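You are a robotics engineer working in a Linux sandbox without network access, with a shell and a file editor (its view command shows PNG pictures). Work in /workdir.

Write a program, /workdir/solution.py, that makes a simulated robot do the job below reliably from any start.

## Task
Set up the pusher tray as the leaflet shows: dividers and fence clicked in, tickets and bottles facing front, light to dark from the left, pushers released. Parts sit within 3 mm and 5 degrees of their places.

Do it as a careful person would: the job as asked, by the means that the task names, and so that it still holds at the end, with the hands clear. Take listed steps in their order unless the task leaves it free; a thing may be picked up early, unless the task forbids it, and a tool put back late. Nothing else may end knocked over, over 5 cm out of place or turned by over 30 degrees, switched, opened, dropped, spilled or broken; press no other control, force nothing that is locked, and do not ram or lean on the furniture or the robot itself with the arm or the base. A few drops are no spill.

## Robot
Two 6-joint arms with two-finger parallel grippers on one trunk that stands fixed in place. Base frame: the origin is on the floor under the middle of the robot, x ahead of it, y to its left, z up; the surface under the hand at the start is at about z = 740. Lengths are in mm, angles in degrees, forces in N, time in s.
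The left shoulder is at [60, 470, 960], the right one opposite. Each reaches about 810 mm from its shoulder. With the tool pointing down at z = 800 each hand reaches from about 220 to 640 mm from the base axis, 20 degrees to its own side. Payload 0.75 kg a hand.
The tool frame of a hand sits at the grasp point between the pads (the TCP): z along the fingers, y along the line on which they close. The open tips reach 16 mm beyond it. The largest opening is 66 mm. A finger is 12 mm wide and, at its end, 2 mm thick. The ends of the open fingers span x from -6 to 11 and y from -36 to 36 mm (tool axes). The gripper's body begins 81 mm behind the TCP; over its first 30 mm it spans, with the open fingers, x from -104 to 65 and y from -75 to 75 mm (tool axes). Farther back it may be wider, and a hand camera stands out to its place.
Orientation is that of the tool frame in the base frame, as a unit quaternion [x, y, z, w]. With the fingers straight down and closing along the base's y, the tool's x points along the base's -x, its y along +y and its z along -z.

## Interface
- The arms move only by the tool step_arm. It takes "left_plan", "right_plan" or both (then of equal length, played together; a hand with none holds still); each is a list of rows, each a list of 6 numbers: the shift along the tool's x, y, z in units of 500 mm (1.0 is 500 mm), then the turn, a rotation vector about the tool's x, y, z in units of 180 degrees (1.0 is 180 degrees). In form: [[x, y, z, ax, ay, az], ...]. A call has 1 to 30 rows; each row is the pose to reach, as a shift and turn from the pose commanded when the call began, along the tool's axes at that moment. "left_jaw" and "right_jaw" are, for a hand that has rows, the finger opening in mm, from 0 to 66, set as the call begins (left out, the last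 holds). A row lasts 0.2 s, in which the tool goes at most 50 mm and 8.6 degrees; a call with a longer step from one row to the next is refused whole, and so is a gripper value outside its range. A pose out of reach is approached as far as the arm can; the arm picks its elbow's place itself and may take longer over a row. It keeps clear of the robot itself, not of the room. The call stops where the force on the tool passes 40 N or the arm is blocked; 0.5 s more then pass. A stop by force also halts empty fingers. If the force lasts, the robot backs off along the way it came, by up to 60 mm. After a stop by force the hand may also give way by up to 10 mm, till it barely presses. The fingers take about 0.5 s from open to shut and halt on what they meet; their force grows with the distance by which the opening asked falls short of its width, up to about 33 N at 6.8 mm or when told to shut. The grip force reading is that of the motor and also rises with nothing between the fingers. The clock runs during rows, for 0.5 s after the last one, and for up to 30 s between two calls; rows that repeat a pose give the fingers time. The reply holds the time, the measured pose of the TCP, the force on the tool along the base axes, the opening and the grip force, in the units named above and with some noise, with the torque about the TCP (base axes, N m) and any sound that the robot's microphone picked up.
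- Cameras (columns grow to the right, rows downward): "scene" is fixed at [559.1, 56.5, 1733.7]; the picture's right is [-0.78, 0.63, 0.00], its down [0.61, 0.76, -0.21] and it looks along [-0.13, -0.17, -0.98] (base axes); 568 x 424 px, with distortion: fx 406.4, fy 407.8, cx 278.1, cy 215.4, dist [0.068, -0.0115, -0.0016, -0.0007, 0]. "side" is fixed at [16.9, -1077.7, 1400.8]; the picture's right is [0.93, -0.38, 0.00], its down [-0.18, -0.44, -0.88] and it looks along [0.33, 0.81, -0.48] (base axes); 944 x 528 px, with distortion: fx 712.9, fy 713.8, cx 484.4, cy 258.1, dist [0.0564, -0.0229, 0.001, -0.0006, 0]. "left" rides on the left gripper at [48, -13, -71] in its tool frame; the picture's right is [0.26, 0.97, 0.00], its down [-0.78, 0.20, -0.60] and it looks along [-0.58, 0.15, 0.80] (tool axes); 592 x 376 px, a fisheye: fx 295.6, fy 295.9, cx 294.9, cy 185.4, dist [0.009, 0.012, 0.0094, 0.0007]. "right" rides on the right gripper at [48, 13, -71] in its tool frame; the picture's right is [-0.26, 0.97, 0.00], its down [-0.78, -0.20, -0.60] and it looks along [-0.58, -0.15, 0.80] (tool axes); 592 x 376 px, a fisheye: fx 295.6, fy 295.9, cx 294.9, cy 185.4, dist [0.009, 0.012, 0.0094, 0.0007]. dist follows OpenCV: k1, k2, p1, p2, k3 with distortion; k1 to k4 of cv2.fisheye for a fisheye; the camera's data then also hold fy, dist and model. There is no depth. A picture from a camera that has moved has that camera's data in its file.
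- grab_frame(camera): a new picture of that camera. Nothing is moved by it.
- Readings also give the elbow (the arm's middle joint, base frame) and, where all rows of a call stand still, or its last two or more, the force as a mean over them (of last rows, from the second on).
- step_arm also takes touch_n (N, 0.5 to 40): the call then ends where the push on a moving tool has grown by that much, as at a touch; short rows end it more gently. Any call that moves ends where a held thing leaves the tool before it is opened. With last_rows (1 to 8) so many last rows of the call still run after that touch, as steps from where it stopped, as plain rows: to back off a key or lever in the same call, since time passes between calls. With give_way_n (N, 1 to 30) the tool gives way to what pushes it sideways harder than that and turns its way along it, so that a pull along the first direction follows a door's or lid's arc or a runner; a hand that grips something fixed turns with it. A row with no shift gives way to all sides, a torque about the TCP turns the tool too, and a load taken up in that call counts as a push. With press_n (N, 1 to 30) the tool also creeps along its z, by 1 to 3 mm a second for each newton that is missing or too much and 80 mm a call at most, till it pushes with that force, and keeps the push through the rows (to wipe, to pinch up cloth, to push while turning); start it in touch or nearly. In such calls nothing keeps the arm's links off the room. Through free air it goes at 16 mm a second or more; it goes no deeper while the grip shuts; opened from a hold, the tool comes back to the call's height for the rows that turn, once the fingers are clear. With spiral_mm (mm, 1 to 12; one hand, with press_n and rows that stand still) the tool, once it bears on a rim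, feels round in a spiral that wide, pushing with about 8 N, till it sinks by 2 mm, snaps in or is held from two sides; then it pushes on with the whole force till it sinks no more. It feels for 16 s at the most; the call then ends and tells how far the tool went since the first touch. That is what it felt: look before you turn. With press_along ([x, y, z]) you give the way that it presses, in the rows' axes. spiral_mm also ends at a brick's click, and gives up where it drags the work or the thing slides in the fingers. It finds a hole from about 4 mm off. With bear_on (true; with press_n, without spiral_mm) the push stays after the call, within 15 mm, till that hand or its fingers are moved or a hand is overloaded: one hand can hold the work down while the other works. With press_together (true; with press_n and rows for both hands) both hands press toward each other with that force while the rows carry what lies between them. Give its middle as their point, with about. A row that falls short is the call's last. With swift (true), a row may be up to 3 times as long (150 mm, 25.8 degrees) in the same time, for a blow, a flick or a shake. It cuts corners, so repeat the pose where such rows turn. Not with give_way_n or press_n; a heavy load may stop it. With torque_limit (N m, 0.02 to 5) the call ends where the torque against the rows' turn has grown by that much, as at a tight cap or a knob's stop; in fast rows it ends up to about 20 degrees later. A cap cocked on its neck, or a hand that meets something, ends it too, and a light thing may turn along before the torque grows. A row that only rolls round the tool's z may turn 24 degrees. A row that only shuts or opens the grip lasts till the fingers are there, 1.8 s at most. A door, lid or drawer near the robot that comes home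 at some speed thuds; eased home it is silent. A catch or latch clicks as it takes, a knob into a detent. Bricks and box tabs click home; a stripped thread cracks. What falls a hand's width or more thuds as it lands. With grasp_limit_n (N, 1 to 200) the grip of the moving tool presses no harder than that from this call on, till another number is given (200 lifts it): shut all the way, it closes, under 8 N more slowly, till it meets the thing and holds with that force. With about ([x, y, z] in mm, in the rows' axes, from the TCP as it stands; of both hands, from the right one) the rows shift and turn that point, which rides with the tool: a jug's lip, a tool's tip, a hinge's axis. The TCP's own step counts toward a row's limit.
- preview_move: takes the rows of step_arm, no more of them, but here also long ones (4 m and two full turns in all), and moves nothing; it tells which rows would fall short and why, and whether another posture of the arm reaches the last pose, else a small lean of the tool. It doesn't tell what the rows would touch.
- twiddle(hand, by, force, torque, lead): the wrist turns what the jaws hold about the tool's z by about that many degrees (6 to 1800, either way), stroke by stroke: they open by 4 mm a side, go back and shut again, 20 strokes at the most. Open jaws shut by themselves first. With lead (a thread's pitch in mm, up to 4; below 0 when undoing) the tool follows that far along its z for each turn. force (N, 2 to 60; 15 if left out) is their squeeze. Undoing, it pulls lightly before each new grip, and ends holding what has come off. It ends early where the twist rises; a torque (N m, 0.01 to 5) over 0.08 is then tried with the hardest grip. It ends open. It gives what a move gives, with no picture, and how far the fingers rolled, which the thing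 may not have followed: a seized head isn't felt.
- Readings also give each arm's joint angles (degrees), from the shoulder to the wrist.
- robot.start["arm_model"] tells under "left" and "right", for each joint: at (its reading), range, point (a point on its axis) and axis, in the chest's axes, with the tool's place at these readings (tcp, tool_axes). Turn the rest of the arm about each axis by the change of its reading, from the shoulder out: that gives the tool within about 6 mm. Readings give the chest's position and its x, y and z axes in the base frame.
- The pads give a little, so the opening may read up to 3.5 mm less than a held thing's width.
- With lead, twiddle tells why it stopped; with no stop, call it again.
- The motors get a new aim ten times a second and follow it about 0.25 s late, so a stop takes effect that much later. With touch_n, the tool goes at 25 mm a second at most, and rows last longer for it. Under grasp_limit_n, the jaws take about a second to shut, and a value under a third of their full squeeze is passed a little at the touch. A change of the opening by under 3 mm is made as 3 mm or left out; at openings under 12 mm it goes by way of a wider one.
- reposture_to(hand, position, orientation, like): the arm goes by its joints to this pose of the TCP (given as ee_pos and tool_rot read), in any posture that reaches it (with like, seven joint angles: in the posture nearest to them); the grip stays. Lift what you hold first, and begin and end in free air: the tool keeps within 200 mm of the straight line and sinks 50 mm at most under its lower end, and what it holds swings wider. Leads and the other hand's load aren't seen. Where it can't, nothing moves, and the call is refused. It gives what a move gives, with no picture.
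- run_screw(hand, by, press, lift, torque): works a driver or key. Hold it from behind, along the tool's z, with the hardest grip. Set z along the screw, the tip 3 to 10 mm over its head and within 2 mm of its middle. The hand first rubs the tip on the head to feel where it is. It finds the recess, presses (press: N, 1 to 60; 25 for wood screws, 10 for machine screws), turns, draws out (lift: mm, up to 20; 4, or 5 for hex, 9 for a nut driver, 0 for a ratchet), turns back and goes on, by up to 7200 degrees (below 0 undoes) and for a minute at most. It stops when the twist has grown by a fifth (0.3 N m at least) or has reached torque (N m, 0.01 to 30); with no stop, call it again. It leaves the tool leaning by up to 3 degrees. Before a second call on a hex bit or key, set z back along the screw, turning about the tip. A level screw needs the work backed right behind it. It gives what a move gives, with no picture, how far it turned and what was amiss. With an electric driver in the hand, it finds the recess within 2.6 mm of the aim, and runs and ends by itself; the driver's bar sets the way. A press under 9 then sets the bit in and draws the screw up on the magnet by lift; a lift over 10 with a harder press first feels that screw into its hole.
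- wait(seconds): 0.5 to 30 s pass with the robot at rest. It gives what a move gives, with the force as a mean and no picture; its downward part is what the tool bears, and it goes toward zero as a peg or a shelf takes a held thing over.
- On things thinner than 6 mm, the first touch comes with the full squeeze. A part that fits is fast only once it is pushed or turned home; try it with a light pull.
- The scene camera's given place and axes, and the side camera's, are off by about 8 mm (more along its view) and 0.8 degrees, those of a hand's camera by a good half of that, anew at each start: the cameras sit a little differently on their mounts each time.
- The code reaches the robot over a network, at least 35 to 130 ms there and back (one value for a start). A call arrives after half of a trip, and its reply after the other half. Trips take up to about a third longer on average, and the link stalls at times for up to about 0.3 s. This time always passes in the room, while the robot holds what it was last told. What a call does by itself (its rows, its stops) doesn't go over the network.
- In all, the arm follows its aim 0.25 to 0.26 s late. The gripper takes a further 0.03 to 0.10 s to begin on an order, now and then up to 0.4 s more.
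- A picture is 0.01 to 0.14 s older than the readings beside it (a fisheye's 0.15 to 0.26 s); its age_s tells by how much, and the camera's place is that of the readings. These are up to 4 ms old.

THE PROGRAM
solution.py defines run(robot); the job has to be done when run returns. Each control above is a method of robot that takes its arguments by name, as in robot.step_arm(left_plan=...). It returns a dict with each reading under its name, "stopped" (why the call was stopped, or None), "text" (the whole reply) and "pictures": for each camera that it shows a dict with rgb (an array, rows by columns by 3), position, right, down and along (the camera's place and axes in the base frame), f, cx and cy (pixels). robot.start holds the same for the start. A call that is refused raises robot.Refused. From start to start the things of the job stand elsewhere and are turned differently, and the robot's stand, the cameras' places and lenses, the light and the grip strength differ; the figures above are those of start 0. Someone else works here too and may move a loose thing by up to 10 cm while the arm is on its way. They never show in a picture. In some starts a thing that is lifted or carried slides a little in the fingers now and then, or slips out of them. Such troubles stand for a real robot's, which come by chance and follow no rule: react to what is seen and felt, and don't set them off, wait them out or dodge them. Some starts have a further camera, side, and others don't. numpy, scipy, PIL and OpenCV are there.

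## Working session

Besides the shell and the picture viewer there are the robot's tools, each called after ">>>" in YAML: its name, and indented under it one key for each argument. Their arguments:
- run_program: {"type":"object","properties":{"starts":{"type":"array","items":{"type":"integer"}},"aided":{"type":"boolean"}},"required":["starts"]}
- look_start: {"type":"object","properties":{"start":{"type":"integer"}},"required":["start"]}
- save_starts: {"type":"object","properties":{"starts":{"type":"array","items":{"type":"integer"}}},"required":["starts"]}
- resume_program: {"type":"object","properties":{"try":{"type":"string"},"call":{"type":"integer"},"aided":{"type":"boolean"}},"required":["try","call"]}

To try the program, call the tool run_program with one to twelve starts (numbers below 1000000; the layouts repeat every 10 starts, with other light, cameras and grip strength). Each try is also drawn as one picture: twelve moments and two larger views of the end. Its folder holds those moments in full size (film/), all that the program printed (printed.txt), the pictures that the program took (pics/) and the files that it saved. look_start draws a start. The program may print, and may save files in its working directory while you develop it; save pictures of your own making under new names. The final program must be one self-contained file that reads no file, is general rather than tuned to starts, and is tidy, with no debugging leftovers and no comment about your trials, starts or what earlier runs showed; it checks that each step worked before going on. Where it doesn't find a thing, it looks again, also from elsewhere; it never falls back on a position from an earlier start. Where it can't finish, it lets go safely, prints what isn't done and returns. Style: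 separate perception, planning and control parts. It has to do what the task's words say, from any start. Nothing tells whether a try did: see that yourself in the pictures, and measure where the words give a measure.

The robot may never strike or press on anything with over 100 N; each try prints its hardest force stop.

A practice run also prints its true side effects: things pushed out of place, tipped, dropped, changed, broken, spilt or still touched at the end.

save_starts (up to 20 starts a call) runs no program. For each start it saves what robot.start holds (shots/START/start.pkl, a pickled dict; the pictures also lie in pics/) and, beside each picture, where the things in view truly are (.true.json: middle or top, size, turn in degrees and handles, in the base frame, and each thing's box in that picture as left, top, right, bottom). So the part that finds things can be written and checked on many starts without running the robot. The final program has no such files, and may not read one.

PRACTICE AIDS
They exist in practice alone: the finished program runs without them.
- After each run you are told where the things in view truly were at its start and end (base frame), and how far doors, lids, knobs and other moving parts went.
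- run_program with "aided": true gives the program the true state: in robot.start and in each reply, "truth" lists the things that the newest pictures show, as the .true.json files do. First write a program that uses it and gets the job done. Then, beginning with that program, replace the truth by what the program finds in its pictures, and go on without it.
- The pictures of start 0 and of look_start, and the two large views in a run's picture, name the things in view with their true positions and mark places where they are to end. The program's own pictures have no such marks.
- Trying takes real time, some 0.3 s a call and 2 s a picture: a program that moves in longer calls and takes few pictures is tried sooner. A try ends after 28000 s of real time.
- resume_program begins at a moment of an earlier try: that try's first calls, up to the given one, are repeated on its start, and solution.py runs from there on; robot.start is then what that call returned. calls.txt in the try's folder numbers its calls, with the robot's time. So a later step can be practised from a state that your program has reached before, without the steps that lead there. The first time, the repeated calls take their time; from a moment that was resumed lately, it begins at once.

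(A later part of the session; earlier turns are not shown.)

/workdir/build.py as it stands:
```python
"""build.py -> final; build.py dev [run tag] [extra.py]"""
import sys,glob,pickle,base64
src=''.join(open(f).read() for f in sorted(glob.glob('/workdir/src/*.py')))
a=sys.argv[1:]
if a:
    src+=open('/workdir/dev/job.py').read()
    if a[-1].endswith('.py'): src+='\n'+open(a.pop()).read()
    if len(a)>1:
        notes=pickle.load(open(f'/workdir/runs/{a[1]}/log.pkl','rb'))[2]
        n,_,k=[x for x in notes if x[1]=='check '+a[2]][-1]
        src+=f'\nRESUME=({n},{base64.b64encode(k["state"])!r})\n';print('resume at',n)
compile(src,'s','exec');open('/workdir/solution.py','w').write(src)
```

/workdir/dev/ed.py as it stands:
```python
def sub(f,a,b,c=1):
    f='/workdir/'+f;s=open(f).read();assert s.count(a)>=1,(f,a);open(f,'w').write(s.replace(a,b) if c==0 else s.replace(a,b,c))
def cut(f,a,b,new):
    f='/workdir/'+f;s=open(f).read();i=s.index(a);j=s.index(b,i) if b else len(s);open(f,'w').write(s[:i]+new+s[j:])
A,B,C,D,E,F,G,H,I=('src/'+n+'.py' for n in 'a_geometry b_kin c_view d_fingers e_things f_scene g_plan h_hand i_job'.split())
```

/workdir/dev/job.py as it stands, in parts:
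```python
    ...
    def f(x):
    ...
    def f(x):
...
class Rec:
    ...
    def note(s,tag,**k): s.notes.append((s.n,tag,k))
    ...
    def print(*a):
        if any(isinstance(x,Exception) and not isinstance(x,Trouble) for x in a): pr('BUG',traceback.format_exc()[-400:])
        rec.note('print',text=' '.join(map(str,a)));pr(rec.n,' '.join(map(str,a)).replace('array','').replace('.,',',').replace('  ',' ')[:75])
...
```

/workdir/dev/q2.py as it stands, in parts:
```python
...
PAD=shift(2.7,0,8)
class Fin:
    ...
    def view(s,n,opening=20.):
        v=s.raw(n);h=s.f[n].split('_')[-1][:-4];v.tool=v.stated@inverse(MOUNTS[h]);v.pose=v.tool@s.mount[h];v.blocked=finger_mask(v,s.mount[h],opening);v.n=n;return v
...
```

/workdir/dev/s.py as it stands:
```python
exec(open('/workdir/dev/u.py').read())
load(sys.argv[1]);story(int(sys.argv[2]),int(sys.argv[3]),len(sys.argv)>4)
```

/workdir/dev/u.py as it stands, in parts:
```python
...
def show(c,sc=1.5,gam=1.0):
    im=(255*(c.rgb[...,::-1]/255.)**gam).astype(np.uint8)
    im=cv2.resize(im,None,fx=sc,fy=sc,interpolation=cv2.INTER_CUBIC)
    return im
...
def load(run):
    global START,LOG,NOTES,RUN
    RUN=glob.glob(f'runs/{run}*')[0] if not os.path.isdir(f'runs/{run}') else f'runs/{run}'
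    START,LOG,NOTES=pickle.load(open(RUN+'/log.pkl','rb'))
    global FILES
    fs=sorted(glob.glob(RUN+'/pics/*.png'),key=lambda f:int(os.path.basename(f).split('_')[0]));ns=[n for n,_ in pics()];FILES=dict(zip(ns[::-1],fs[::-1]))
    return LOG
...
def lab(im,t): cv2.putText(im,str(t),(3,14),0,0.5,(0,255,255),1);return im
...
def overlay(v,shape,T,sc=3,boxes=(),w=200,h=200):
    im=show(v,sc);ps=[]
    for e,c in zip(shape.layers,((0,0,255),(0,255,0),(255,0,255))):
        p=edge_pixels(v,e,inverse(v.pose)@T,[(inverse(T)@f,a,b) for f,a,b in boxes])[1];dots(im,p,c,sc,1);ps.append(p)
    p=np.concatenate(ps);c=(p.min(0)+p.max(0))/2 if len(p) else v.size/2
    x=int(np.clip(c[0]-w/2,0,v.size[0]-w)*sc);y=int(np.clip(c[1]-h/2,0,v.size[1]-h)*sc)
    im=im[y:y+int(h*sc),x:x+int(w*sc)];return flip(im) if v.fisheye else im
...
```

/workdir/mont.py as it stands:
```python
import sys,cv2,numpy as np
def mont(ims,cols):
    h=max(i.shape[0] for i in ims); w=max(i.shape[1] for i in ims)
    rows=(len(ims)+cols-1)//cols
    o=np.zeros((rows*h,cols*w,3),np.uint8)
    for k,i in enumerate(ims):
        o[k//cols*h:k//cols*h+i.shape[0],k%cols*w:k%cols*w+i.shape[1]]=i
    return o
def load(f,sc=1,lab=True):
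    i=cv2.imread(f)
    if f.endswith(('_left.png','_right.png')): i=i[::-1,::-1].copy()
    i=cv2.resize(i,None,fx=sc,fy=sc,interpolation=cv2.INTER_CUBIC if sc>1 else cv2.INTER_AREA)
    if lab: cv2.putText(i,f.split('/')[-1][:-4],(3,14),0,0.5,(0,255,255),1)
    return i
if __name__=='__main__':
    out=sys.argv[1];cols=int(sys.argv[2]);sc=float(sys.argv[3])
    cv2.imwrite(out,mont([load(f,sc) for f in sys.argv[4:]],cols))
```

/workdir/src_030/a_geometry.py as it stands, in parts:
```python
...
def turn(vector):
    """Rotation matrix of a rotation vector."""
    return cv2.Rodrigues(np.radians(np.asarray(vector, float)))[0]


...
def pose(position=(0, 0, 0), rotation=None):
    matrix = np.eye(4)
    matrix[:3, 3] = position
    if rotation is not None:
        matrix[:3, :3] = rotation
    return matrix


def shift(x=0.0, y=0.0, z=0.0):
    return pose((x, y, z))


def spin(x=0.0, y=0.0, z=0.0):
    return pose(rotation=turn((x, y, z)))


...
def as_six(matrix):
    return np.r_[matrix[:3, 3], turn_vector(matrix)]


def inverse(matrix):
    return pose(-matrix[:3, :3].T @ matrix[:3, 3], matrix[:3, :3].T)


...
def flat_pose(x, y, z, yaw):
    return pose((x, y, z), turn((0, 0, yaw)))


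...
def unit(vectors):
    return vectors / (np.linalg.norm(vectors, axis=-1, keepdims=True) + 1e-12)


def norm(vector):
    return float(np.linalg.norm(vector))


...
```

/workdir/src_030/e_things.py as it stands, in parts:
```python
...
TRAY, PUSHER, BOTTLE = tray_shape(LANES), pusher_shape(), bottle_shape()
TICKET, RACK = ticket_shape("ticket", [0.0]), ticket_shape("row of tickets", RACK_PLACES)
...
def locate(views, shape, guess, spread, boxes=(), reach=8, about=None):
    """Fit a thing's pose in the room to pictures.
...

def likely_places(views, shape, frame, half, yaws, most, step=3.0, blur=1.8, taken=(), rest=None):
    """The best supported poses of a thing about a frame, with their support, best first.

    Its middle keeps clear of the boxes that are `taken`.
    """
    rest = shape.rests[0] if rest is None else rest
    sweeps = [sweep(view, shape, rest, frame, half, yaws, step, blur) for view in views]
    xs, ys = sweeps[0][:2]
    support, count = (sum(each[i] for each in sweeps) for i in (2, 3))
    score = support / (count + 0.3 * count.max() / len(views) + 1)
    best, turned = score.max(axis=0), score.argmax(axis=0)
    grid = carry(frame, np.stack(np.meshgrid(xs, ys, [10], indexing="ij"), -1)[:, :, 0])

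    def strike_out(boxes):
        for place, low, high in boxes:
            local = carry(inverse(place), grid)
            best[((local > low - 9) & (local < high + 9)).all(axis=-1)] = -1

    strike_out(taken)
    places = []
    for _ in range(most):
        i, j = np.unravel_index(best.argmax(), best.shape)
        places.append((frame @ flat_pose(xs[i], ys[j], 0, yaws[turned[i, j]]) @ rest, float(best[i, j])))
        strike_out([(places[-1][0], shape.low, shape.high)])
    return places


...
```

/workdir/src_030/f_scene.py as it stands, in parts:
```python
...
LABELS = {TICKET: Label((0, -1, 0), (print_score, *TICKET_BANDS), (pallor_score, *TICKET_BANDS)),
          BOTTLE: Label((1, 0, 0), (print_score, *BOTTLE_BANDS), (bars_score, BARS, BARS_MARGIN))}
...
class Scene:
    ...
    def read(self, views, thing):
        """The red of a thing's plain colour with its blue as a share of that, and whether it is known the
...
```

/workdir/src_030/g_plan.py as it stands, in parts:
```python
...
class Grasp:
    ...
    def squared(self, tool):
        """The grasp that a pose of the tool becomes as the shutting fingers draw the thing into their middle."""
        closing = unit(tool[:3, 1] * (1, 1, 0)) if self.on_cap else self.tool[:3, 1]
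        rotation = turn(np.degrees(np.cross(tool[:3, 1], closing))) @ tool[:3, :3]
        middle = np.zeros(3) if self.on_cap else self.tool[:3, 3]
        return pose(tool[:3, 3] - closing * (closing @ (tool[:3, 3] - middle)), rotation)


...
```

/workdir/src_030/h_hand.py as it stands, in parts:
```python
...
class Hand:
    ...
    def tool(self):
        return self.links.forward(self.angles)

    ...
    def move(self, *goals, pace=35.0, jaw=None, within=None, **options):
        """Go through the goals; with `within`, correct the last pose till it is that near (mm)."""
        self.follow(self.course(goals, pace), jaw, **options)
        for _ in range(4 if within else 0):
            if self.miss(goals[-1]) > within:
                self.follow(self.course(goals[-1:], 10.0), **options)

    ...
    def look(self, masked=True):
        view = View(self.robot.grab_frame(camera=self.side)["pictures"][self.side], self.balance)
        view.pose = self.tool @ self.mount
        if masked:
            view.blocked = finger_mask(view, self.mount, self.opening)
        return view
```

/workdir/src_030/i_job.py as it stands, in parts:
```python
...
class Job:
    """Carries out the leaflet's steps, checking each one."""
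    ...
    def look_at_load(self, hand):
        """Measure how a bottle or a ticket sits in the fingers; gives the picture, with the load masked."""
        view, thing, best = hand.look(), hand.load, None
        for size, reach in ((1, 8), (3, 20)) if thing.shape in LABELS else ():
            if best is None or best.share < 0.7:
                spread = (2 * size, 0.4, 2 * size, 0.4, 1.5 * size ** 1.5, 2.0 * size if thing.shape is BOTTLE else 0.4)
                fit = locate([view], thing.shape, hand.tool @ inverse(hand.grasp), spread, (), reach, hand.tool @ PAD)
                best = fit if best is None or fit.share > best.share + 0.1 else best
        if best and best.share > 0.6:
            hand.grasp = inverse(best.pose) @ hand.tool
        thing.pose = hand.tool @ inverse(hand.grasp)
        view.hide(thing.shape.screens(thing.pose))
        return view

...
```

```bash
cd /workdir; python3 dev/s.py 032_start77365 120 202 1 | grep -v "tray " | cut -c1-140 | awk 'NR<32 || NR>62' | head -60; python3 dev/s.py 032_start77365 450 485 | cut -c1-150
```

```text
120 ['follow', 'move'] 433.8 -135.7 796.7 miss -0.1 0.0 -0.0 F 1.6 1.4 3.3 w 1.8  
121 ['follow', 'move'] 434.3 -134.9 788.7 miss 0.4 0.8 1.2 F -3.4 -4.3 3.5 w 1.8  
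122 ['press', 'lower'] 433.9 -136.3 785.6  F 2.5 2.7 4.0 w 1.8  
123 ['press', 'click_in'] 433.8 -136.4 785.6  F 1.5 1.7 12.0 w 1.8  
124 ['press', 'click_in'] 434.0 -135.9 784.7  F 1.7 1.9 16.9 w 1.8 snap 
125 ['press', 'let_go'] 433.9 -135.8 784.4  F -2.2 -1.0 -0.9 w 1.8  
126 ['grip', 'let_go'] 434.1 -135.6 784.5  F -1.1 -1.6 -0.3 w 15.8  
127 ['follow', 'move'] 434.1 -135.6 818.3 miss 0.0 -0.0 -0.2 F -0.6 0.4 -5.8 w 15.8  
128 ['follow', 'move'] 434.9 -135.2 828.0 miss 0.8 0.4 -0.2 F -0.9 -0.7 -5.5 w 15.8  
129 ['follow', 'move'] 348.9 -147.6 859.9 miss -0.5 0.8 0.5 F 5.2 6.8 -3.1 w 65.9  
130 PICK left divider -> divider 1 p15 h180 540.4 151.8 740.0
131 ['follow', 'move'] 329.1 -400.5 1060.0 miss -0.9 -0.5 -0.0 F -0.7 0.8 -4.7 w 65.9  
132 ['follow', 'move'] 475.2 150.8 850.2 miss -0.3 -0.0 -0.8 F -7.2 6.7 0.7 w 65.9  
133    divider measure 0.93/91 | d 0.9 0.4 -0.4 0.1 -0.0 0.1 | err 0.2 1.2 -0.4 0.1 -0.0 -0.2
134 ['grip', 'pick'] 475.3 150.1 850.1  F -6.9 6.6 1.1 w 33.8  
135 ['follow', 'move'] 539.6 152.7 809.1 miss -0.0 1.1 -0.6 F -10.7 7.1 1.2 w 33.8  
136    divider measure 0.72/182 | d -0.1 0.1 -0.1 0.2 0.1 -0.0 | err 0.1 1.3 -0.5 0.3 0.0 -0.2
137 ['follow', 'move'] 540.0 151.8 797.9 miss 0.3 0.2 0.4 F 1.7 -1.6 2.8 w 15.8  
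138 ['follow', 'move'] 539.9 151.6 775.3 miss 0.2 0.1 -0.2 F 1.7 -0.9 2.9 w 15.8  
139 ['grip', 'close_on'] 539.7 152.1 775.0  F -2.1 1.6 3.5 w 1.8  
140 ['follow', 'move'] 539.8 151.1 800.7 miss 0.1 -0.9 0.7 F 0.4 -0.6 -5.2 w 1.8  
141 ['follow', 'move'] 540.4 151.1 841.0 miss 0.6 -0.0 0.3 F -0.6 0.2 -5.1 w 1.8  
142 ['follow', 'move'] 346.4 9.3 840.4 miss -1.6 -0.4 -0.4 F -5.4 11.6 0.7 w 1.8  
143 ['follow', 'move'] 347.8 9.2 830.8 miss -0.2 -0.4 -1.0 F 0.7 -1.8 2.6 w 1.8  
145 ['follow', 'move'] 347.6 9.5 864.9 miss -0.2 0.3 0.7 F -0.2 0.3 -5.1 w 1.8  
146 ['follow', 'move'] 414.0 21.5 863.2 miss 1.3 1.9 -0.9 F -8.8 12.6 -0.7 w 1.8  
147 ['follow', 'move'] 413.4 19.1 814.5 miss 0.6 -0.4 0.3 F 1.7 -1.3 2.4 w 1.8  
148 ['follow', 'move'] 413.7 18.9 805.4 miss 0.9 -0.6 0.2 F 1.4 -1.6 2.6 w 1.8  
150 ['follow', 'move'] 413.7 19.5 798.3 miss 0.6 0.2 -0.0 F 1.5 -2.2 2.6 w 1.8  
151 ['follow', 'move'] 413.6 18.6 794.4 miss 0.6 -0.7 5.3 F -2.4 2.3 8.2 w 1.8  
152 ['press', 'lower'] 412.4 19.3 792.3  F -4.4 6.4 4.7 w 1.8  
190 ['follow', 'move'] 413.6 19.2 807.2 miss 0.9 -0.0 1.8 F 8.8 -12.5 -3.5 w 1.8  
192 ['follow', 'move'] 412.3 19.1 797.9 miss -0.3 -0.1 -0.2 F 0.2 -0.4 2.8 w 1.8  
193 ['follow', 'move'] 412.7 18.5 792.7 miss 0.0 -0.7 3.8 F -7.9 12.4 6.3 w 1.8  
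194 ['press', 'lower'] 412.9 18.5 792.4  F 0.3 -0.2 7.6 w 1.8  
195 ['follow', 'move'] 413.1 18.6 810.7 miss 0.3 0.1 0.6 F 0.7 -0.9 -5.6 w 1.8  
196 ['follow', 'move'] 407.2 18.5 805.4 miss 0.5 0.1 0.3 F 9.7 -13.9 -3.5 w 1.8  
198 ['follow', 'move'] 406.2 18.6 798.0 miss -0.4 0.2 -0.2 F 2.3 -3.0 4.2 w 1.8  
199 ['follow', 'move'] 407.3 17.2 796.0 miss 0.6 -1.2 7.0 F -8.6 13.1 8.8 w 1.8  
200 ['press', 'lower'] 407.1 17.8 794.5  F 2.7 -3.6 5.8 w 1.8  
201 ['follow', 'move'] 407.2 17.4 810.3 miss 0.1 -0.3 0.1 F 0.4 -0.7 -5.2 w 1.8  
201 PRINT Trouble: the divider does not go in
202 ['follow', 'move'] 407.5 17.5 863.4 miss 0.3 0.0 0.2 F 0.3 -1.1 -5.2 w 1.8  
450    ticket measure 0.98/49 | d 0.2 0.5 -0.0 0.0 -0.0 0.0 | err 0.7 0.8 -0.0 0.0 -0.0 -0.4
453    ticket measure 0.92/98 | d 0.6 0.0 -0.6 0.0 0.1 0.1 | err 1.3 0.8 -0.6 0.1 0.1 -0.4
459    ticket look_at_load 0.69/13 | d -0.8 0.0 -0.0 0.0 0.1 -0.0 | err -0.5 0.5 -0.4 -0.0 0.1 -0.3
459    ticket look_at_load 0.69/13 | d -0.9 0.0 0.1 0.0 0.3 -0.0 | err -0.7 0.4 -0.3 -0.0 0.2 -0.3
459    tray measure_tray 0.75/172 | d 1.4 -0.1 -0.3 -0.0 0.1 0.1 | err 1.4 -0.1 -0.3 -0.0 0.1 0.1
464    ticket look_at_load 0.77/13 | d -0.0 -0.0 -0.0 0.0 0.2 -0.0 | err -0.8 -0.2 0.1 0.1 -0.1 0.2
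464    tray measure_tray 0.64/384 | d 1.1 0.4 -0.0 -0.1 0.1 0.0 | err 1.1 0.4 -0.0 -0.1 0.1 0.0
467 PRINT high ivory ticket 9.3
470    ticket look_at_load 0.79/14 | d -0.1 0.0 0.0 0.0 0.1 0.0 | err -0.4 0.3 -0.1 -0.3 -0.2 -0.2
470    tray measure_tray 0.64/452 | d 0.2 -1.2 -2.0 -0.8 -0.0 0.1 | err 0.2 -1.2 -2.0 -0.8 -0.0 0.1
473 PRINT high ivory ticket 12.2
476    ticket look_at_load 0.77/13 | d -0.1 0.0 -0.0 0.0 0.1 -0.0 | err 0.2 0.1 0.4 0.1 -0.7 0.1
476    tray measure_tray 0.72/411 | d 0.1 0.7 0.7 -0.0 0.1 0.1 | err 0.1 0.7 0.7 -0.0 0.1 0.1
```

```bash
cd /workdir; cat > dev/q4.py <<'E'
__name__='x'
exec(open('/workdir/dev/q2.py').read())
def nominal(v,yaw):
    T=flat_pose(*(v.tool[:3,3]-(0,0,93)),yaw);y=v.tool[:3,1];z=unit(np.array([0,0,1.])-y*y[2])
    R=turn(np.degrees(np.cross((0,0,1),z)));P=pose(v.tool[:3,3]);return P@pose(rotation=R)@inverse(P)@T
def old(view,shape,tool,guess):
    best=None
    for size,reach in ((1,8),(3,20)):
        if best is None or best.share<0.7:
            spread=(2*size,0.4,2*size,0.4,1.5*size**1.5,2.0*size if shape is BOTTLE else 0.4)
            fit=locate([view],shape,guess,spread,(),reach,tool@PAD)
            best=fit if best is None or fit.share>best.share+0.1 else best
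    return (best.pose if best.share>0.6 else guess),best.share
def new(view,shape,tool,guess):
    pad,best,points=tool@PAD,None,0
    starts=[(0,0,1,8),(0,0,3,20)]+[(slid,tip,2,12) for tip in (0,-10,10) for slid in (0,7,14) if slid or tip]*(shape is BOTTLE)
    for slid,tip,size,reach in starts:
        if best is None or best.share<0.7:
            spread=(2*size,0.4,2*size,0.4,1.5*size**1.5,2.0*size if shape is BOTTLE else 0.4)
            fit=locate([view],shape,pad@spin(y=tip)@inverse(pad)@guess@shift(z=-slid),spread,(),reach,pad)
            points=points or fit.looked_for
            fit.share*=min(1,fit.looked_for/(0.6*points+1))
            best=fit if best is None or fit.share>best.share+0.1 else best
    return (best.pose if best.share>0.6 else guess),best.share
def dd(v,A,B): return np.r_[(inverse(B)@v.tool@PAD)[:3,3]-(inverse(A)@v.tool@PAD)[:3,3],as_six(inverse(A)@B)[3:]]
if sys.argv[1:]==['cases']:
    ims=[]
    for run,yaw,ns in (('030_start1002',1,(525,599,610)),('031_start77365',8,(641,643,709)),('031_start77376',-9,(453,455,473)),('031_start77398',-5,(607,613,619))):
        F=Fin(run)
        for n in ns:
            v=F.view(n);T=nominal(v,yaw);a,sa=old(v,BOTTLE,v.tool,T);t=time.time();b,sb=new(v,BOTTLE,v.tool,T)
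            print(run,n,'old %.2f'%sa,dd(v,T,a).round(1),'new %.2f'%sb,dd(v,T,b).round(1),'%.1fs'%(time.time()-t))
            ims+=[lab(overlay(v,BOTTLE,a,1.5),n),overlay(v,BOTTLE,b,1.5)]
    cv2.imwrite('v/a.png',mont(ims,6))
E
python3 dev/q4.py cases
```

```text
030_start1002 525 old 0.39 [0. 0. 0. 0. 0. 0.] new 0.82 [-2.2 -0.3 13.7 -0.8  0.2  1.3] 0.0s
030_start1002 599 old 0.34 [0. 0. 0. 0. 0. 0.] new 0.82 [ 0.1 -0.1 13.2 -0.6 -0.5  1.3] 0.0s
030_start1002 610 old 0.28 [0. 0. 0. 0. 0. 0.] new 0.59 [0. 0. 0. 0. 0. 0.] 0.1s
031_start77365 641 old 0.50 [0. 0. 0. 0. 0. 0.] new 0.77 [ 1.1  0.  11.9  0.4 -3.5  3.9] 0.0s
031_start77365 643 old 0.31 [0. 0. 0. 0. 0. 0.] new 0.71 [ 1.2  0.1 12.1  0.5 -3.5  3.4] 0.0s
031_start77365 709 old 0.22 [0. 0. 0. 0. 0. 0.] new 0.22 [0. 0. 0. 0. 0. 0.] 0.1s
031_start77376 453 old 0.58 [0. 0. 0. 0. 0. 0.] new 0.91 [-1.   0.5 14.7 -0.4 -3.8  4.2] 0.0s
031_start77376 455 old 0.45 [0. 0. 0. 0. 0. 0.] new 0.89 [-0.6  0.4 13.9 -0.3 -4.   4.1] 0.0s
031_start77376 473 old 0.05 [0. 0. 0. 0. 0. 0.] new 0.68 [  0.5   0.3  15.3   1.  -13.9  -1.4] 0.1s
031_start77398 607 old 0.74 [-0.6 -0.  -1.7  0.2 -0.9 -0.8] new 0.74 [-0.6 -0.  -1.7  0.2 -0.9 -0.8] 0.0s
031_start77398 613 old 0.82 [-0.2 -0.2 -1.4  0.  -7.6 -1.8] new 0.82 [-0.2 -0.2 -1.4  0.  -7.6 -1.8] 0.0s
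031_start77398 619 old 0.73 [ 1.4 -0.2 -1.7  0.  -7.3 -0.7] new 0.73 [ 1.4 -0.2 -1.7  0.  -7.3 -0.7] 0.0s
```

View /workdir/v/a.png

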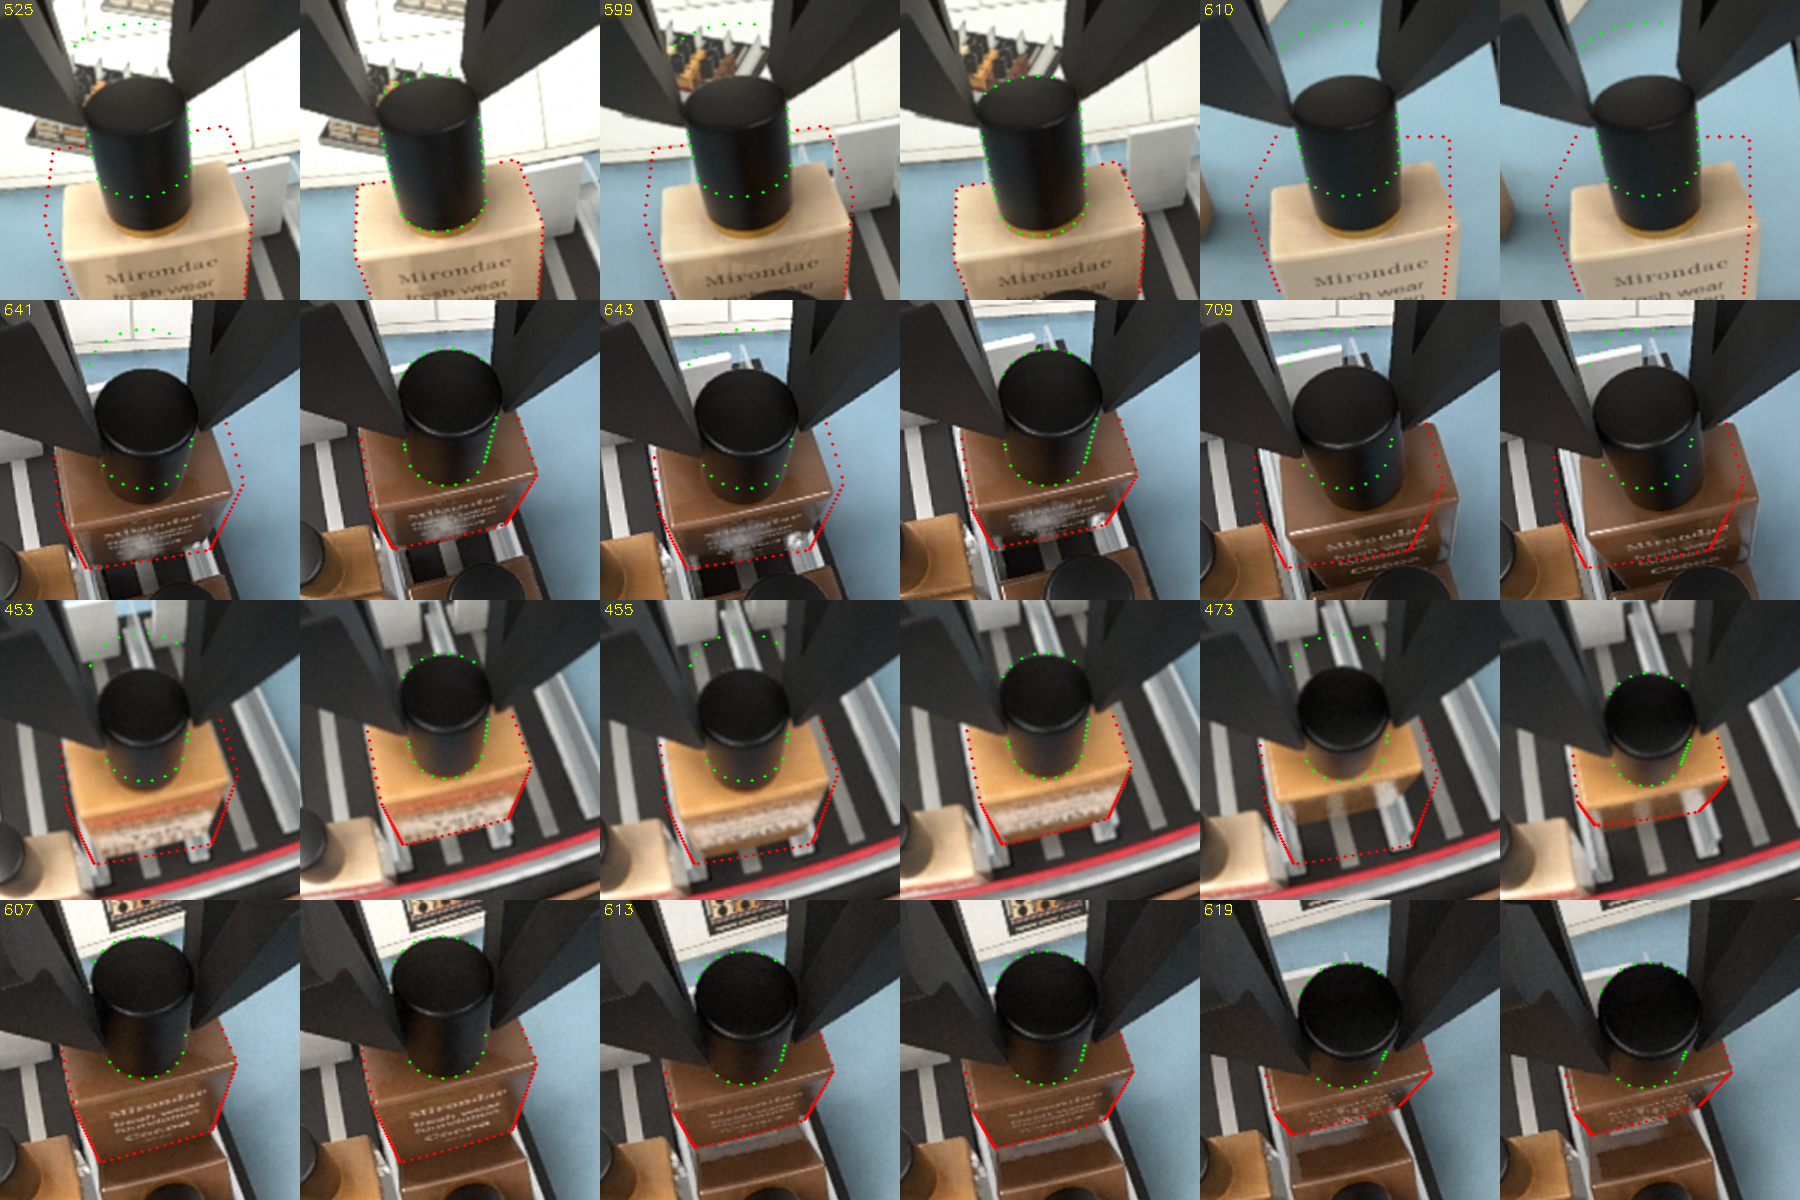

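```bash
cd /workdir; cat > dev/q5.py <<'E'
import sys;sys.argv=sys.argv[:1]
exec(open('/workdir/dev/q4.py').read())
from multiprocessing import Pool
def work(r):
    cv2.setNumThreads(1)
    try: load(r[5:])
    except Exception: return []
    rng=np.random.default_rng(1);seen=set();out=[]
    for n,t,k in NOTES:
        if t=='fit' and k['by'][0]=='look_at_load' and n not in seen:
            seen.add(n);v=view(n);sh=BOTTLE if k['shape']=='bottle' else TICKET;G=k['guess']
            a,sa=old(v,sh,v.tool,G);b,sb=new(v,sh,v.tool,G);P=v.tool@PAD
            s,tp=rng.uniform(4,16),rng.uniform(-5,5);H=P@spin(y=tp)@inverse(P)@a@shift(z=s)
            a2,_=old(v,sh,v.tool,H);b2,_=new(v,sh,v.tool,H)
            out.append((r[5:],n,k['shape'],sa,sb,dd(v,a,b),s,dd(v,a,a2),dd(v,a,b2)))
    return out
rs=[r for r in sorted(glob.glob('runs/0[23]*')) if os.path.exists(r+'/log.pkl')]
with Pool(os.cpu_count()) as p: R=sum(p.map(work,rs),[])
pickle.dump(R,open('/tmp/q5.pkl','wb'))
for sh in('bottle','ticket'):
    X=[x for x in R if x[2]==sh];ok=lambda d:norm(d[:3])<3 and abs(d[4])<3
    print(sh,len(X),'changed',sum(norm(x[5])>1 for x in X))
    Y=[x for x in X if x[3]>0.6]
    print(' slid: old ok %.2f new ok %.2f'%(np.mean([ok(x[7]) for x in Y]),np.mean([ok(x[8]) for x in Y])))
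for x in R:
    if norm(x[5])>1.5: print(x[0],x[1],x[2],'%.2f %.2f'%x[3:5],x[5].round(1))
E
time python3 dev/q5.py | head -60
```

```text
Traceback (most recent call last):
  File "/workdir/dev/q5.py", line 18, in <module>
    with Pool(os.cpu_count()) as p: R=sum(p.map(work,rs),[])
                                          ~~~~~^^^^^^^^^
_pickle.PicklingError: Can't pickle <function work at 0x7fdf759977e0>: import of module 'x' failed

real	0m1.110s
user	0m1.167s
sys	0m0.129s
```

```bash
cd /workdir; sed -i "s/^from multiprocessing import Pool/__name__='__main__'\nfrom multiprocessing import Pool/" dev/q5.py; time OMP_NUM_THREADS=1 python3 dev/q5.py | head -60
```

```text
bottle 975 changed 1
 slid: old ok 0.50 new ok 0.98
ticket 406 changed 0
 slid: old ok 0.08 new ok 0.08
real	2m1.405s
user	3m52.211s
sys	0m1.597s
```

```bash
cd /workdir; PYTHONPATH=dev python3 - <<'E'
from ed import *
sub(I,'''        view, thing, best = hand.look(), hand.load, None
        for size, reach in ((1, 8), (3, 20)) if thing.shape in LABELS else ():
            if best is None or best.share < 0.7:
                spread = (2 * size, 0.4, 2 * size, 0.4, 1.5 * size ** 1.5, 2.0 * size if thing.shape is BOTTLE else 0.4)
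                fit = locate([view], thing.shape, hand.tool @ inverse(hand.grasp), spread, (), reach, hand.tool @ PAD)
                best = fit if best is None or fit.share > best.share + 0.1 else best
        if best and best.share > 0.6:
            hand.grasp = inverse(best.pose) @ hand.tool
        thing.pose = hand.tool @ inverse(hand.grasp)
        view.hide''','''        view, thing = hand.look(), hand.load
        thing.pose = hand.tool @ inverse(hand.grasp)
        if thing.shape in LABELS:
            thing.pose = locate_held(view, thing.shape, thing.pose, hand.tool @ PAD)
            hand.grasp = inverse(thing.pose) @ hand.tool
        view.hide''')
sub(E,'''def likely_places(views''','''def locate_held(view, shape, guess, pad):
    """The pose of a held thing, which may have slid down or tipped about the pads; the guess if it doesn't show."""
    starts = [(0, 0, 1, 8), (0, 0, 3, 20)]
    if shape is BOTTLE:
        starts += [(slid, tip, 2, 12) for tip in (0, -10, 10) for slid in (0, 7, 14) if slid or tip]
    best, expected = None, 0
    for slid, tip, size, reach in starts:
        spread = (2 * size, 0.4, 2 * size, 0.4, 1.5 * size ** 1.5, 2.0 * size if shape is BOTTLE else 0.4)
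        fit = locate([view], shape, pad @ spin(y=tip) @ inverse(pad) @ guess @ shift(z=-slid), spread, (), reach, pad)
        # A pose that leaves few edges to look for proves little.
        expected = expected or fit.looked_for
        fit.share *= min(1, fit.looked_for / (0.6 * expected + 1))
        best = fit if best is None or fit.share > best.share + 0.1 else best
        if best.share >= 0.7:
            break
    return best.pose if best.share > 0.6 else guess


def likely_places(views''')
E
diff -r src_030 src | head -70
cat > dev/high.py <<'E'
_close=Job.close_on
_rng=np.random.default_rng(3)
def close_on(self,transfer,refuge):
    hand,thing=transfer.hand,transfer.thing
    if thing.shape is BOTTLE and thing.stands and _rng.random()<0.7:
        up=_rng.uniform(9,13.5);held=transfer.grasp.squared(inverse(thing.pose)@hand.tool)
        hand.move(shift(z=up)@hand.tool,pace=4.0)
        _close(self,transfer,refuge)
        self.robot.note('print',text='gripped %.1f high'%(hand.grasp[2,3]-held[2,3]))
        hand.grasp=shift(z=held[2,3]-hand.grasp[2,3])@hand.grasp
    else: _close(self,transfer,refuge)
Job.close_on=close_on
DEV_TROUBLES=9
E
python3 build.py dev dev/high.py
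```

```text
diff -r src_030/e_things.py src/e_things.py
173a174,191
> def locate_held(view, shape, guess, pad):
>     """The pose of a held thing, which may have slid down or tipped about the pads; the guess if it doesn't show."""
>     starts = [(0, 0, 1, 8), (0, 0, 3, 20)]
>     if shape is BOTTLE:
>         starts += [(slid, tip, 2, 12) for tip in (0, -10, 10) for slid in (0, 7, 14) if slid or tip]
>     best, expected = None, 0
>     for slid, tip, size, reach in starts:
>         spread = (2 * size, 0.4, 2 * size, 0.4, 1.5 * size ** 1.5, 2.0 * size if shape is BOTTLE else 0.4)
>         fit = locate([view], shape, pad @ spin(y=tip) @ inverse(pad) @ guess @ shift(z=-slid), spread, (), reach, pad)
>         # A pose that leaves few edges to look for proves little.
>         expected = expected or fit.looked_for
>         fit.share *= min(1, fit.looked_for / (0.6 * expected + 1))
>         best = fit if best is None or fit.share > best.share + 0.1 else best
>         if best.share >= 0.7:
>             break
>     return best.pose if best.share > 0.6 else guess
> 
> 
diff -r src_030/i_job.py src/i_job.py
208,215c208
<         view, thing, best = hand.look(), hand.load, None
<         for size, reach in ((1, 8), (3, 20)) if thing.shape in LABELS else ():
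<             if best is None or best.share < 0.7:
<                 spread = (2 * size, 0.4, 2 * size, 0.4, 1.5 * size ** 1.5, 2.0 * size if thing.shape is BOTTLE else 0.4)
<                 fit = locate([view], thing.shape, hand.tool @ inverse(hand.grasp), spread, (), reach, hand.tool @ PAD)
<                 best = fit if best is None or fit.share > best.share + 0.1 else best
<         if best and best.share > 0.6:
<             hand.grasp = inverse(best.pose) @ hand.tool
---
>         view, thing = hand.look(), hand.load
216a210,212
>         if thing.shape in LABELS:
>             thing.pose = locate_held(view, thing.shape, thing.pose, hand.tool @ PAD)
>             hand.grasp = inverse(thing.pose) @ hand.tool
```

>>> run_program:
  starts: [77365,77376,77398,1002]
  aided: true

```text
start 77365: the program ran to its end; ended at 1167 s after 712 calls; force stops 0; side effects: none; picture: runs/033_start77365/film.png
truly, at the start (base frame, mm): pusher tray middle [406.0, -64.0, 749.0], turned -82.0 degrees; ivory price ticket middle [316.0, 162.0, 766.0], turned -97.0 degrees; flat ivory foundation bottle middle [333.0, -217.0, 787.0], turned -59.0 degrees; flat ivory foundation bottle middle [435.0, -412.0, 787.0], turned -80.0 degrees; flat ivory foundation bottle middle [473.0, -318.0, 787.0], turned -81.0 degrees; tan price ticket middle [308.0, 93.0, 766.0], turned -97.0 degrees; flat tan foundation bottle middle [347.0, -315.0, 787.0], turned -121.0 degrees; flat tan foundation bottle middle [430.0, -217.0, 787.0], turned -91.0 degrees; flat tan foundation bottle middle [494.0, -390.0, 787.0], turned -73.0 degrees; cocoa price ticket middle [324.0, 232.0, 766.0], turned -97.0 degrees; flat cocoa foundation bottle middle [276.0, -282.0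, 787.0], turned -82.0 degrees; flat cocoa foundation bottle middle [408.0, -342.0, 787.0], turned -80.0 degrees; flat cocoa foundation bottle middle [484.0, -213.0, 787.0], turned -92.0 degrees; lane divider middle [561.0, 278.0, 759.0], turned -67.0 degrees; lane divider middle [542.0, 199.0, 759.0], turned -91.0 degrees; lane divider middle [540.0, 149.0, 759.0], turned -89.0 degrees
truly, at the end (base frame, mm): pusher tray middle [406.0, -64.0, 749.0], turned -82.0 degrees; ivory price ticket middle [301.0, -27.0, 767.0], turned -82.0 degrees; flat ivory foundation bottle middle [337.0, -21.0, 805.0], turned -82.0 degrees; flat ivory foundation bottle middle [389.0, -16.0, 805.0], turned -82.0 degrees; flat ivory foundation bottle middle [363.0, -18.0, 805.0], turned -82.0 degrees; tan price ticket middle [308.0, -78.0, 767.0], turned -82.0 degrees; flat tan foundation bottle middle [370.0, -70.0, 805.0], turned -82.0 degrees; flat tan foundation bottle middle [345.0, -73.0, 805.0], turned -82.0 degrees; flat tan foundation bottle middle [396.0, -65.0, 805.0], turned -82.0 degrees; cocoa price ticket middle [316.0, -129.0, 767.0], turned -82.0 degrees; flat cocoa foundation bottle middle [378.0, -122.0, 805.0], turned -82.0 degrees; flat cocoa foundation bottle middle [404.0, -119.0, 805.0], turned -82.0 degrees; flat cocoa foundation bottle middle [352.0, -125.0, 805.0], turned -82.0 degrees; lane divider middle [412.0, 16.0, 771.0], turned -82.0 degrees; lane divider middle [420.0, -36.0, 771.0], turned -82.0 degrees; lane divider middle [427.0, -87.0, 771.0], turned -82.0 degrees
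119 high divider 1 9.1
320 high ivory ticket 8.2
326 high ivory ticket 8.5
calls 712 cpu 182

start 77376: the program ran to its end; ended at 993 s after 611 calls; force stops 0; side effects: none; picture: runs/033_start77376/film.png
truly, at the start (base frame, mm): pusher tray middle [372.0, -61.0, 749.0], turned -99.0 degrees; ivory price ticket middle [258.0, 217.0, 766.0], turned -89.0 degrees; flat ivory foundation bottle middle [343.0, -220.0, 787.0], turned -63.0 degrees; flat ivory foundation bottle middle [423.0, -405.0, 787.0], turned -73.0 degrees; flat ivory foundation bottle middle [574.0, -331.0, 787.0], turned -111.0 degrees; tan price ticket middle [259.0, 147.0, 766.0], turned -89.0 degrees; flat tan foundation bottle middle [277.0, -334.0, 787.0], turned -115.0 degrees; flat tan foundation bottle middle [438.0, -231.0, 787.0], turned -87.0 degrees; flat tan foundation bottle middle [513.0, -381.0, 787.0], turned -121.0 degrees; cocoa price ticket middle [257.0, 287.0, 766.0], turned -89.0 degrees; flat cocoa foundation bottle middle [298.0, -415.0, 787.0], turned -99.0 degrees; flat cocoa foundation bottle middle [357.0, -298.0, 787.0], turned -73.0 degrees; flat cocoa foundation bottle middle [526.0, -232.0, 787.0], turned -129.0 degrees; lane divider middle [594.0, 273.0, 759.0], turned -67.0 degrees; lane divider middle [545.0, 205.0, 759.0], turned -90.0 degrees; lane divider middle [468.0, 149.0, 759.0], turned -87.0 degrees
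truly, at the end (base frame, mm): pusher tray middle [372.0, -61.0, 749.0], turned -99.0 degrees; ivory price ticket middle [282.0, 6.0, 767.0], turned -98.0 degrees; flat ivory foundation bottle middle [318.0, 1.0, 805.0], turned -99.0 degrees; flat ivory foundation bottle middle [369.0, -7.0, 805.0], turned -99.0 degrees; flat ivory foundation bottle middle [343.0, -3.0, 805.0], turned -99.0 degrees; tan price ticket middle [274.0, -46.0, 767.0], turned -99.0 degrees; flat tan foundation bottle middle [335.0, -56.0, 805.0], turned -99.0 degrees; flat tan foundation bottle middle [310.0, -52.0, 805.0], turned -99.0 degrees; flat tan foundation bottle middle [361.0, -61.0, 805.0], turned -99.0 degrees; cocoa price ticket middle [266.0, -97.0, 767.0], turned -99.0 degrees; flat cocoa foundation bottle middle [353.0, -111.0, 805.0], turned -99.0 degrees; flat cocoa foundation bottle middle [302.0, -104.0, 805.0], turned -99.0 degrees; flat cocoa foundation bottle middle [328.0, -106.0, 805.0], turned -99.0 degrees; lane divider middle [400.0, 14.0, 771.0], turned -99.0 degrees; lane divider middle [392.0, -38.0, 771.0], turned -99.0 degrees; lane divider middle [384.0, -89.0, 771.0], turned -99.0 degrees
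256 high cocoa ticket 12.2
289 high tan ticket 4.5
calls 611 cpu 199

start 77398: the program ran to its end; ended at 1130 s after 683 calls; force stops 0; side effects: none; picture: runs/033_start77398/film.png
truly, at the start (base frame, mm): pusher tray middle [447.0, -39.0, 749.0], turned -95.0 degrees; ivory price ticket middle [298.0, 194.0, 766.0], turned -83.0 degrees; flat ivory foundation bottle middle [345.0, -237.0, 787.0], turned -97.0 degrees; flat ivory foundation bottle middle [420.0, -399.0, 787.0], turned -93.0 degrees; flat ivory foundation bottle middle [549.0, -327.0, 787.0], turned -87.0 degrees; tan price ticket middle [307.0, 124.0, 766.0], turned -83.0 degrees; flat tan foundation bottle middle [282.0, -222.0, 787.0], turned -90.0 degrees; flat tan foundation bottle middle [405.0, -206.0, 787.0], turned -73.0 degrees; flat tan foundation bottle middle [472.0, -320.0, 787.0], turned -71.0 degrees; cocoa price ticket middle [290.0, 263.0, 766.0], turned -83.0 degrees; flat cocoa foundation bottle middle [302.0, -410.0, 787.0], turned -83.0 degrees; flat cocoa foundation bottle middle [341.0, -318.0, 787.0], turned -68.0 degrees; flat cocoa foundation bottle middle [464.0, -195.0, 787.0], turned -66.0 degrees; lane divider middle [480.0, 287.0, 759.0], turned -86.0 degrees; lane divider middle [537.0, 236.0, 759.0], turned -80.0 degrees; lane divider middle [476.0, 145.0, 759.0], turned -95.0 degrees
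truly, at the end (base frame, mm): pusher tray middle [447.0, -39.0, 749.0], turned -95.0 degrees; ivory price ticket middle [353.0, 21.0, 767.0], turned -95.0 degrees; flat ivory foundation bottle middle [389.0, 17.0, 805.0], turned -95.0 degrees; flat ivory foundation bottle middle [441.0, 13.0, 805.0], turned -95.0 degrees; flat ivory foundation bottle middle [415.0, 16.0, 805.0], turned -95.0 degrees; tan price ticket middle [348.0, -29.0, 767.0], turned -95.0 degrees; flat tan foundation bottle middle [411.0, -37.0, 805.0], turned -95.0 degrees; flat tan foundation bottle middle [385.0, -34.0, 805.0], turned -95.0 degrees; flat tan foundation bottle middle [436.0, -39.0, 805.0], turned -95.0 degrees; cocoa price ticket middle [344.0, -81.0, 767.0], turned -95.0 degrees; flat cocoa foundation bottle middle [432.0, -91.0, 805.0], turned -95.0 degrees; flat cocoa foundation bottle middle [406.0, -88.0, 805.0], turned -95.0 degrees; flat cocoa foundation bottle middle [380.0, -86.0, 805.0], turned -95.0 degrees; lane divider middle [471.0, 37.0, 771.0], turned -95.0 degrees; lane divider middle [466.0, -15.0, 771.0], turned -95.0 degrees; lane divider middle [462.0, -66.0, 771.0], turned -95.0 degrees
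107 high divider 2 8.6
125 high divider 2 8.5
131 high divider 2 9.5
379 high ivory ticket 4.2
calls 683 cpu 197

start 1002: the program ran to its end; ended at 1145 s after 683 calls; force stops 0; side effects: none; picture: runs/033_start1002/film.png
truly, at the start (base frame, mm): pusher tray middle [441.0, -39.0, 749.0], turned -89.0 degrees; ivory price ticket middle [284.0, 122.0, 766.0], turned -88.0 degrees; flat ivory foundation bottle middle [343.0, -189.0, 787.0], turned -115.0 degrees; flat ivory foundation bottle middle [438.0, -403.0, 787.0], turned -74.0 degrees; flat ivory foundation bottle middle [597.0, -312.0, 787.0], turned -103.0 degrees; tan price ticket middle [287.0, 52.0, 766.0], turned -88.0 degrees; flat tan foundation bottle middle [306.0, -275.0, 787.0], turned -59.0 degrees; flat tan foundation bottle middle [402.0, -215.0, 787.0], turned -75.0 degrees; flat tan foundation bottle middle [476.0, -296.0, 787.0], turned -86.0 degrees; cocoa price ticket middle [281.0, 192.0, 766.0], turned -88.0 degrees; flat cocoa foundation bottle middle [281.0, -351.0, 787.0], turned -104.0 degrees; flat cocoa foundation bottle middle [400.0, -312.0, 787.0], turned -92.0 degrees; flat cocoa foundation bottle middle [529.0, -194.0, 787.0], turned -99.0 degrees; lane divider middle [516.0, 264.0, 759.0], turned -77.0 degrees; lane divider middle [560.0, 188.0, 759.0], turned -93.0 degrees; lane divider middle [496.0, 140.0, 759.0], turned -86.0 degrees
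truly, at the end (base frame, mm): pusher tray middle [441.0, -39.0, 749.0], turned -89.0 degrees; ivory price ticket middle [341.0, 12.0, 767.0], turned -89.0 degrees; flat ivory foundation bottle middle [377.0, 14.0, 805.0], turned -89.0 degrees; flat ivory foundation bottle middle [429.0, 13.0, 805.0], turned -89.0 degrees; flat ivory foundation bottle middle [403.0, 14.0, 805.0], turned -89.0 degrees; tan price ticket middle [342.0, -41.0, 767.0], turned -89.0 degrees; flat tan foundation bottle middle [404.0, -41.0, 805.0], turned -89.0 degrees; flat tan foundation bottle middle [378.0, -41.0, 805.0], turned -89.0 degrees; flat tan foundation bottle middle [430.0, -39.0, 805.0], turned -89.0 degrees; cocoa price ticket middle [342.0, -93.0, 767.0], turned -89.0 degrees; flat cocoa foundation bottle middle [431.0, -92.0, 805.0], turned -89.0 degrees; flat cocoa foundation bottle middle [405.0, -93.0, 805.0], turned -89.0 degrees; flat cocoa foundation bottle middle [379.0, -94.0, 805.0], turned -89.0 degrees; lane divider middle [456.0, 39.0, 771.0], turned -89.0 degrees; lane divider middle [457.0, -13.0, 771.0], turned -89.0 degrees; lane divider middle [458.0, -65.0, 771.0], turned -89.0 degrees
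497 Trouble: the right arm was stopped: stopped in row 4 (right hand): the held
513 find cocoa bottle (([ 398, -308, 787.]), 0, -1)
calls 683 cpu 219
```

```bash
cd /workdir; cat > dev/q6.py <<'E'
exec(open('/workdir/dev/u.py').read())
for r in sorted(glob.glob('runs/033*')):
    load(r[5:]);out=[]
    for n,t,k in NOTES:
        if t=='print' and 'gripped' in k['text']:
            fs=[(m,f) for m,u,f in NOTES if u=='fit' and f['by'][0]=='locate_held' and n<m<n+12]
            if not fs: out.append(k['text'][8:12]+':-');continue
            m0=fs[0][0];G=fs[0][1]['guess'];nx=[f for m,f in fs if m>m0]
            out.append('%s:%.0f'%(k['text'][8:12],-as_six(inverse(G)@max([f for m,f in fs if m==m0],key=lambda f:f['share'])['pose'])[2]))
    print(r[5:],out)
E
python3 dev/q6.py; python3 build.py; awk 'length>120' solution.py | wc -l; cp solution.py v/solution_034.py; rm -rf src_034; cp -r src src_034; cat dev/moved.py
```

```text
033_start1002 ['9.8 :9', '10.8:10', '12.0:12', '12.1:11', '11.3:-', '11.6:11', '11.2:11', '12.8:10']
033_start77365 ['10.7:11', '9.3 :9', '11.4:11', '12.2:12', '10.6:10', '11.3:11', '13.0:12']
033_start77376 ['10.7:11', '10.1:9', '12.2:11', '12.9:12', '11.8:10', '11.2:11', '12.9:12']
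033_start77398 ['9.1 :8', '9.9 :9', '10.3:10', '12.0:11', '10.4:9', '10.1:10', '11.6:11']
0

# as if things had been moved: the belief is shifted just before a pick
_adv=Job.advance;_mv={}
def _moving(J):
    S=J.scene
    if not _mv:
        _mv['rng']=rng=np.random.default_rng(int(abs(J.robot.start['left_ee_pos'][0])*10)+int(abs(J.robot.start['right_ee_pos'][2])*10)+SEED)
        _mv['at']={int(rng.integers(0,5)):'thing',int(rng.integers(5,8)):'rack',int(rng.integers(8,17)):'thing'}
        _mv['at'][int(rng.choice([i for i in range(1,16) if i not in _mv['at']]))]='tray'
    rng=_mv['rng'];done=sum(t.slot is not None for t in S.things);what=_mv['at'].pop(done,None)
    if what:
        if what=='thing': group=[choose_transfer(J.hands,S)[0].thing];c=group[0].middle
        elif what=='rack': group=S.loose(TICKET);c=S.fixtures[-1][0][:3,3]
        else: group=[t for t in S.known() if S.in_tray(t)];c=S.tray[:3,3]
        others=[b for t in S.known() if t not in group for b in t.shape.solids(t.pose)]+[DECK_SOLID]+(S.fixtures[:-1] if what=='rack' else S.fixtures)+([] if what=='tray' else S.tray_shape.solids(S.tray))
        pts=np.concatenate([carry(t.pose,t.shape.skin) for t in group]+[carry(S.tray,TRAY.skin)]*(what=='tray')+[carry(S.fixtures[-1][0],hull_points(box_corners(*RACK_BOX)))]*(what=='rack'))
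        for i in range(400):
            d=rng.uniform(50,100)*(1-i/450);a=rng.uniform(0,6.28);M=shift(d*np.cos(a),d*np.sin(a))@pose(c)@spin(z=rng.uniform(-12,12))@pose(-c)
            q=carry(M,c)
            if clearance(carry(M,pts),others)>(4 if what=='tray' else 15) and 250<q[0]<590 and -430<q[1]<330:
                print('MOVE',what,group[0] if what=='thing' else '',c[:2].round(),'believed',q[:2].round())
                if what=='tray': S.move_tray(M@S.tray)
                else:
                    for t in group: t.pose=M@t.pose
                    if what=='rack': S.fixtures[-1]=(M@S.fixtures[-1][0],*RACK_BOX);S.ledges=[(M@f,h) for f,h in S.ledges]
                break
    _adv(J)
Job.advance=_moving
```

```bash
cd /workdir; (cat dev/moved.py; echo "SEED=1;DEV_TROUBLES=9") > dev/x7.py; python3 build.py dev dev/x7.py
```

```text
(no output)
```

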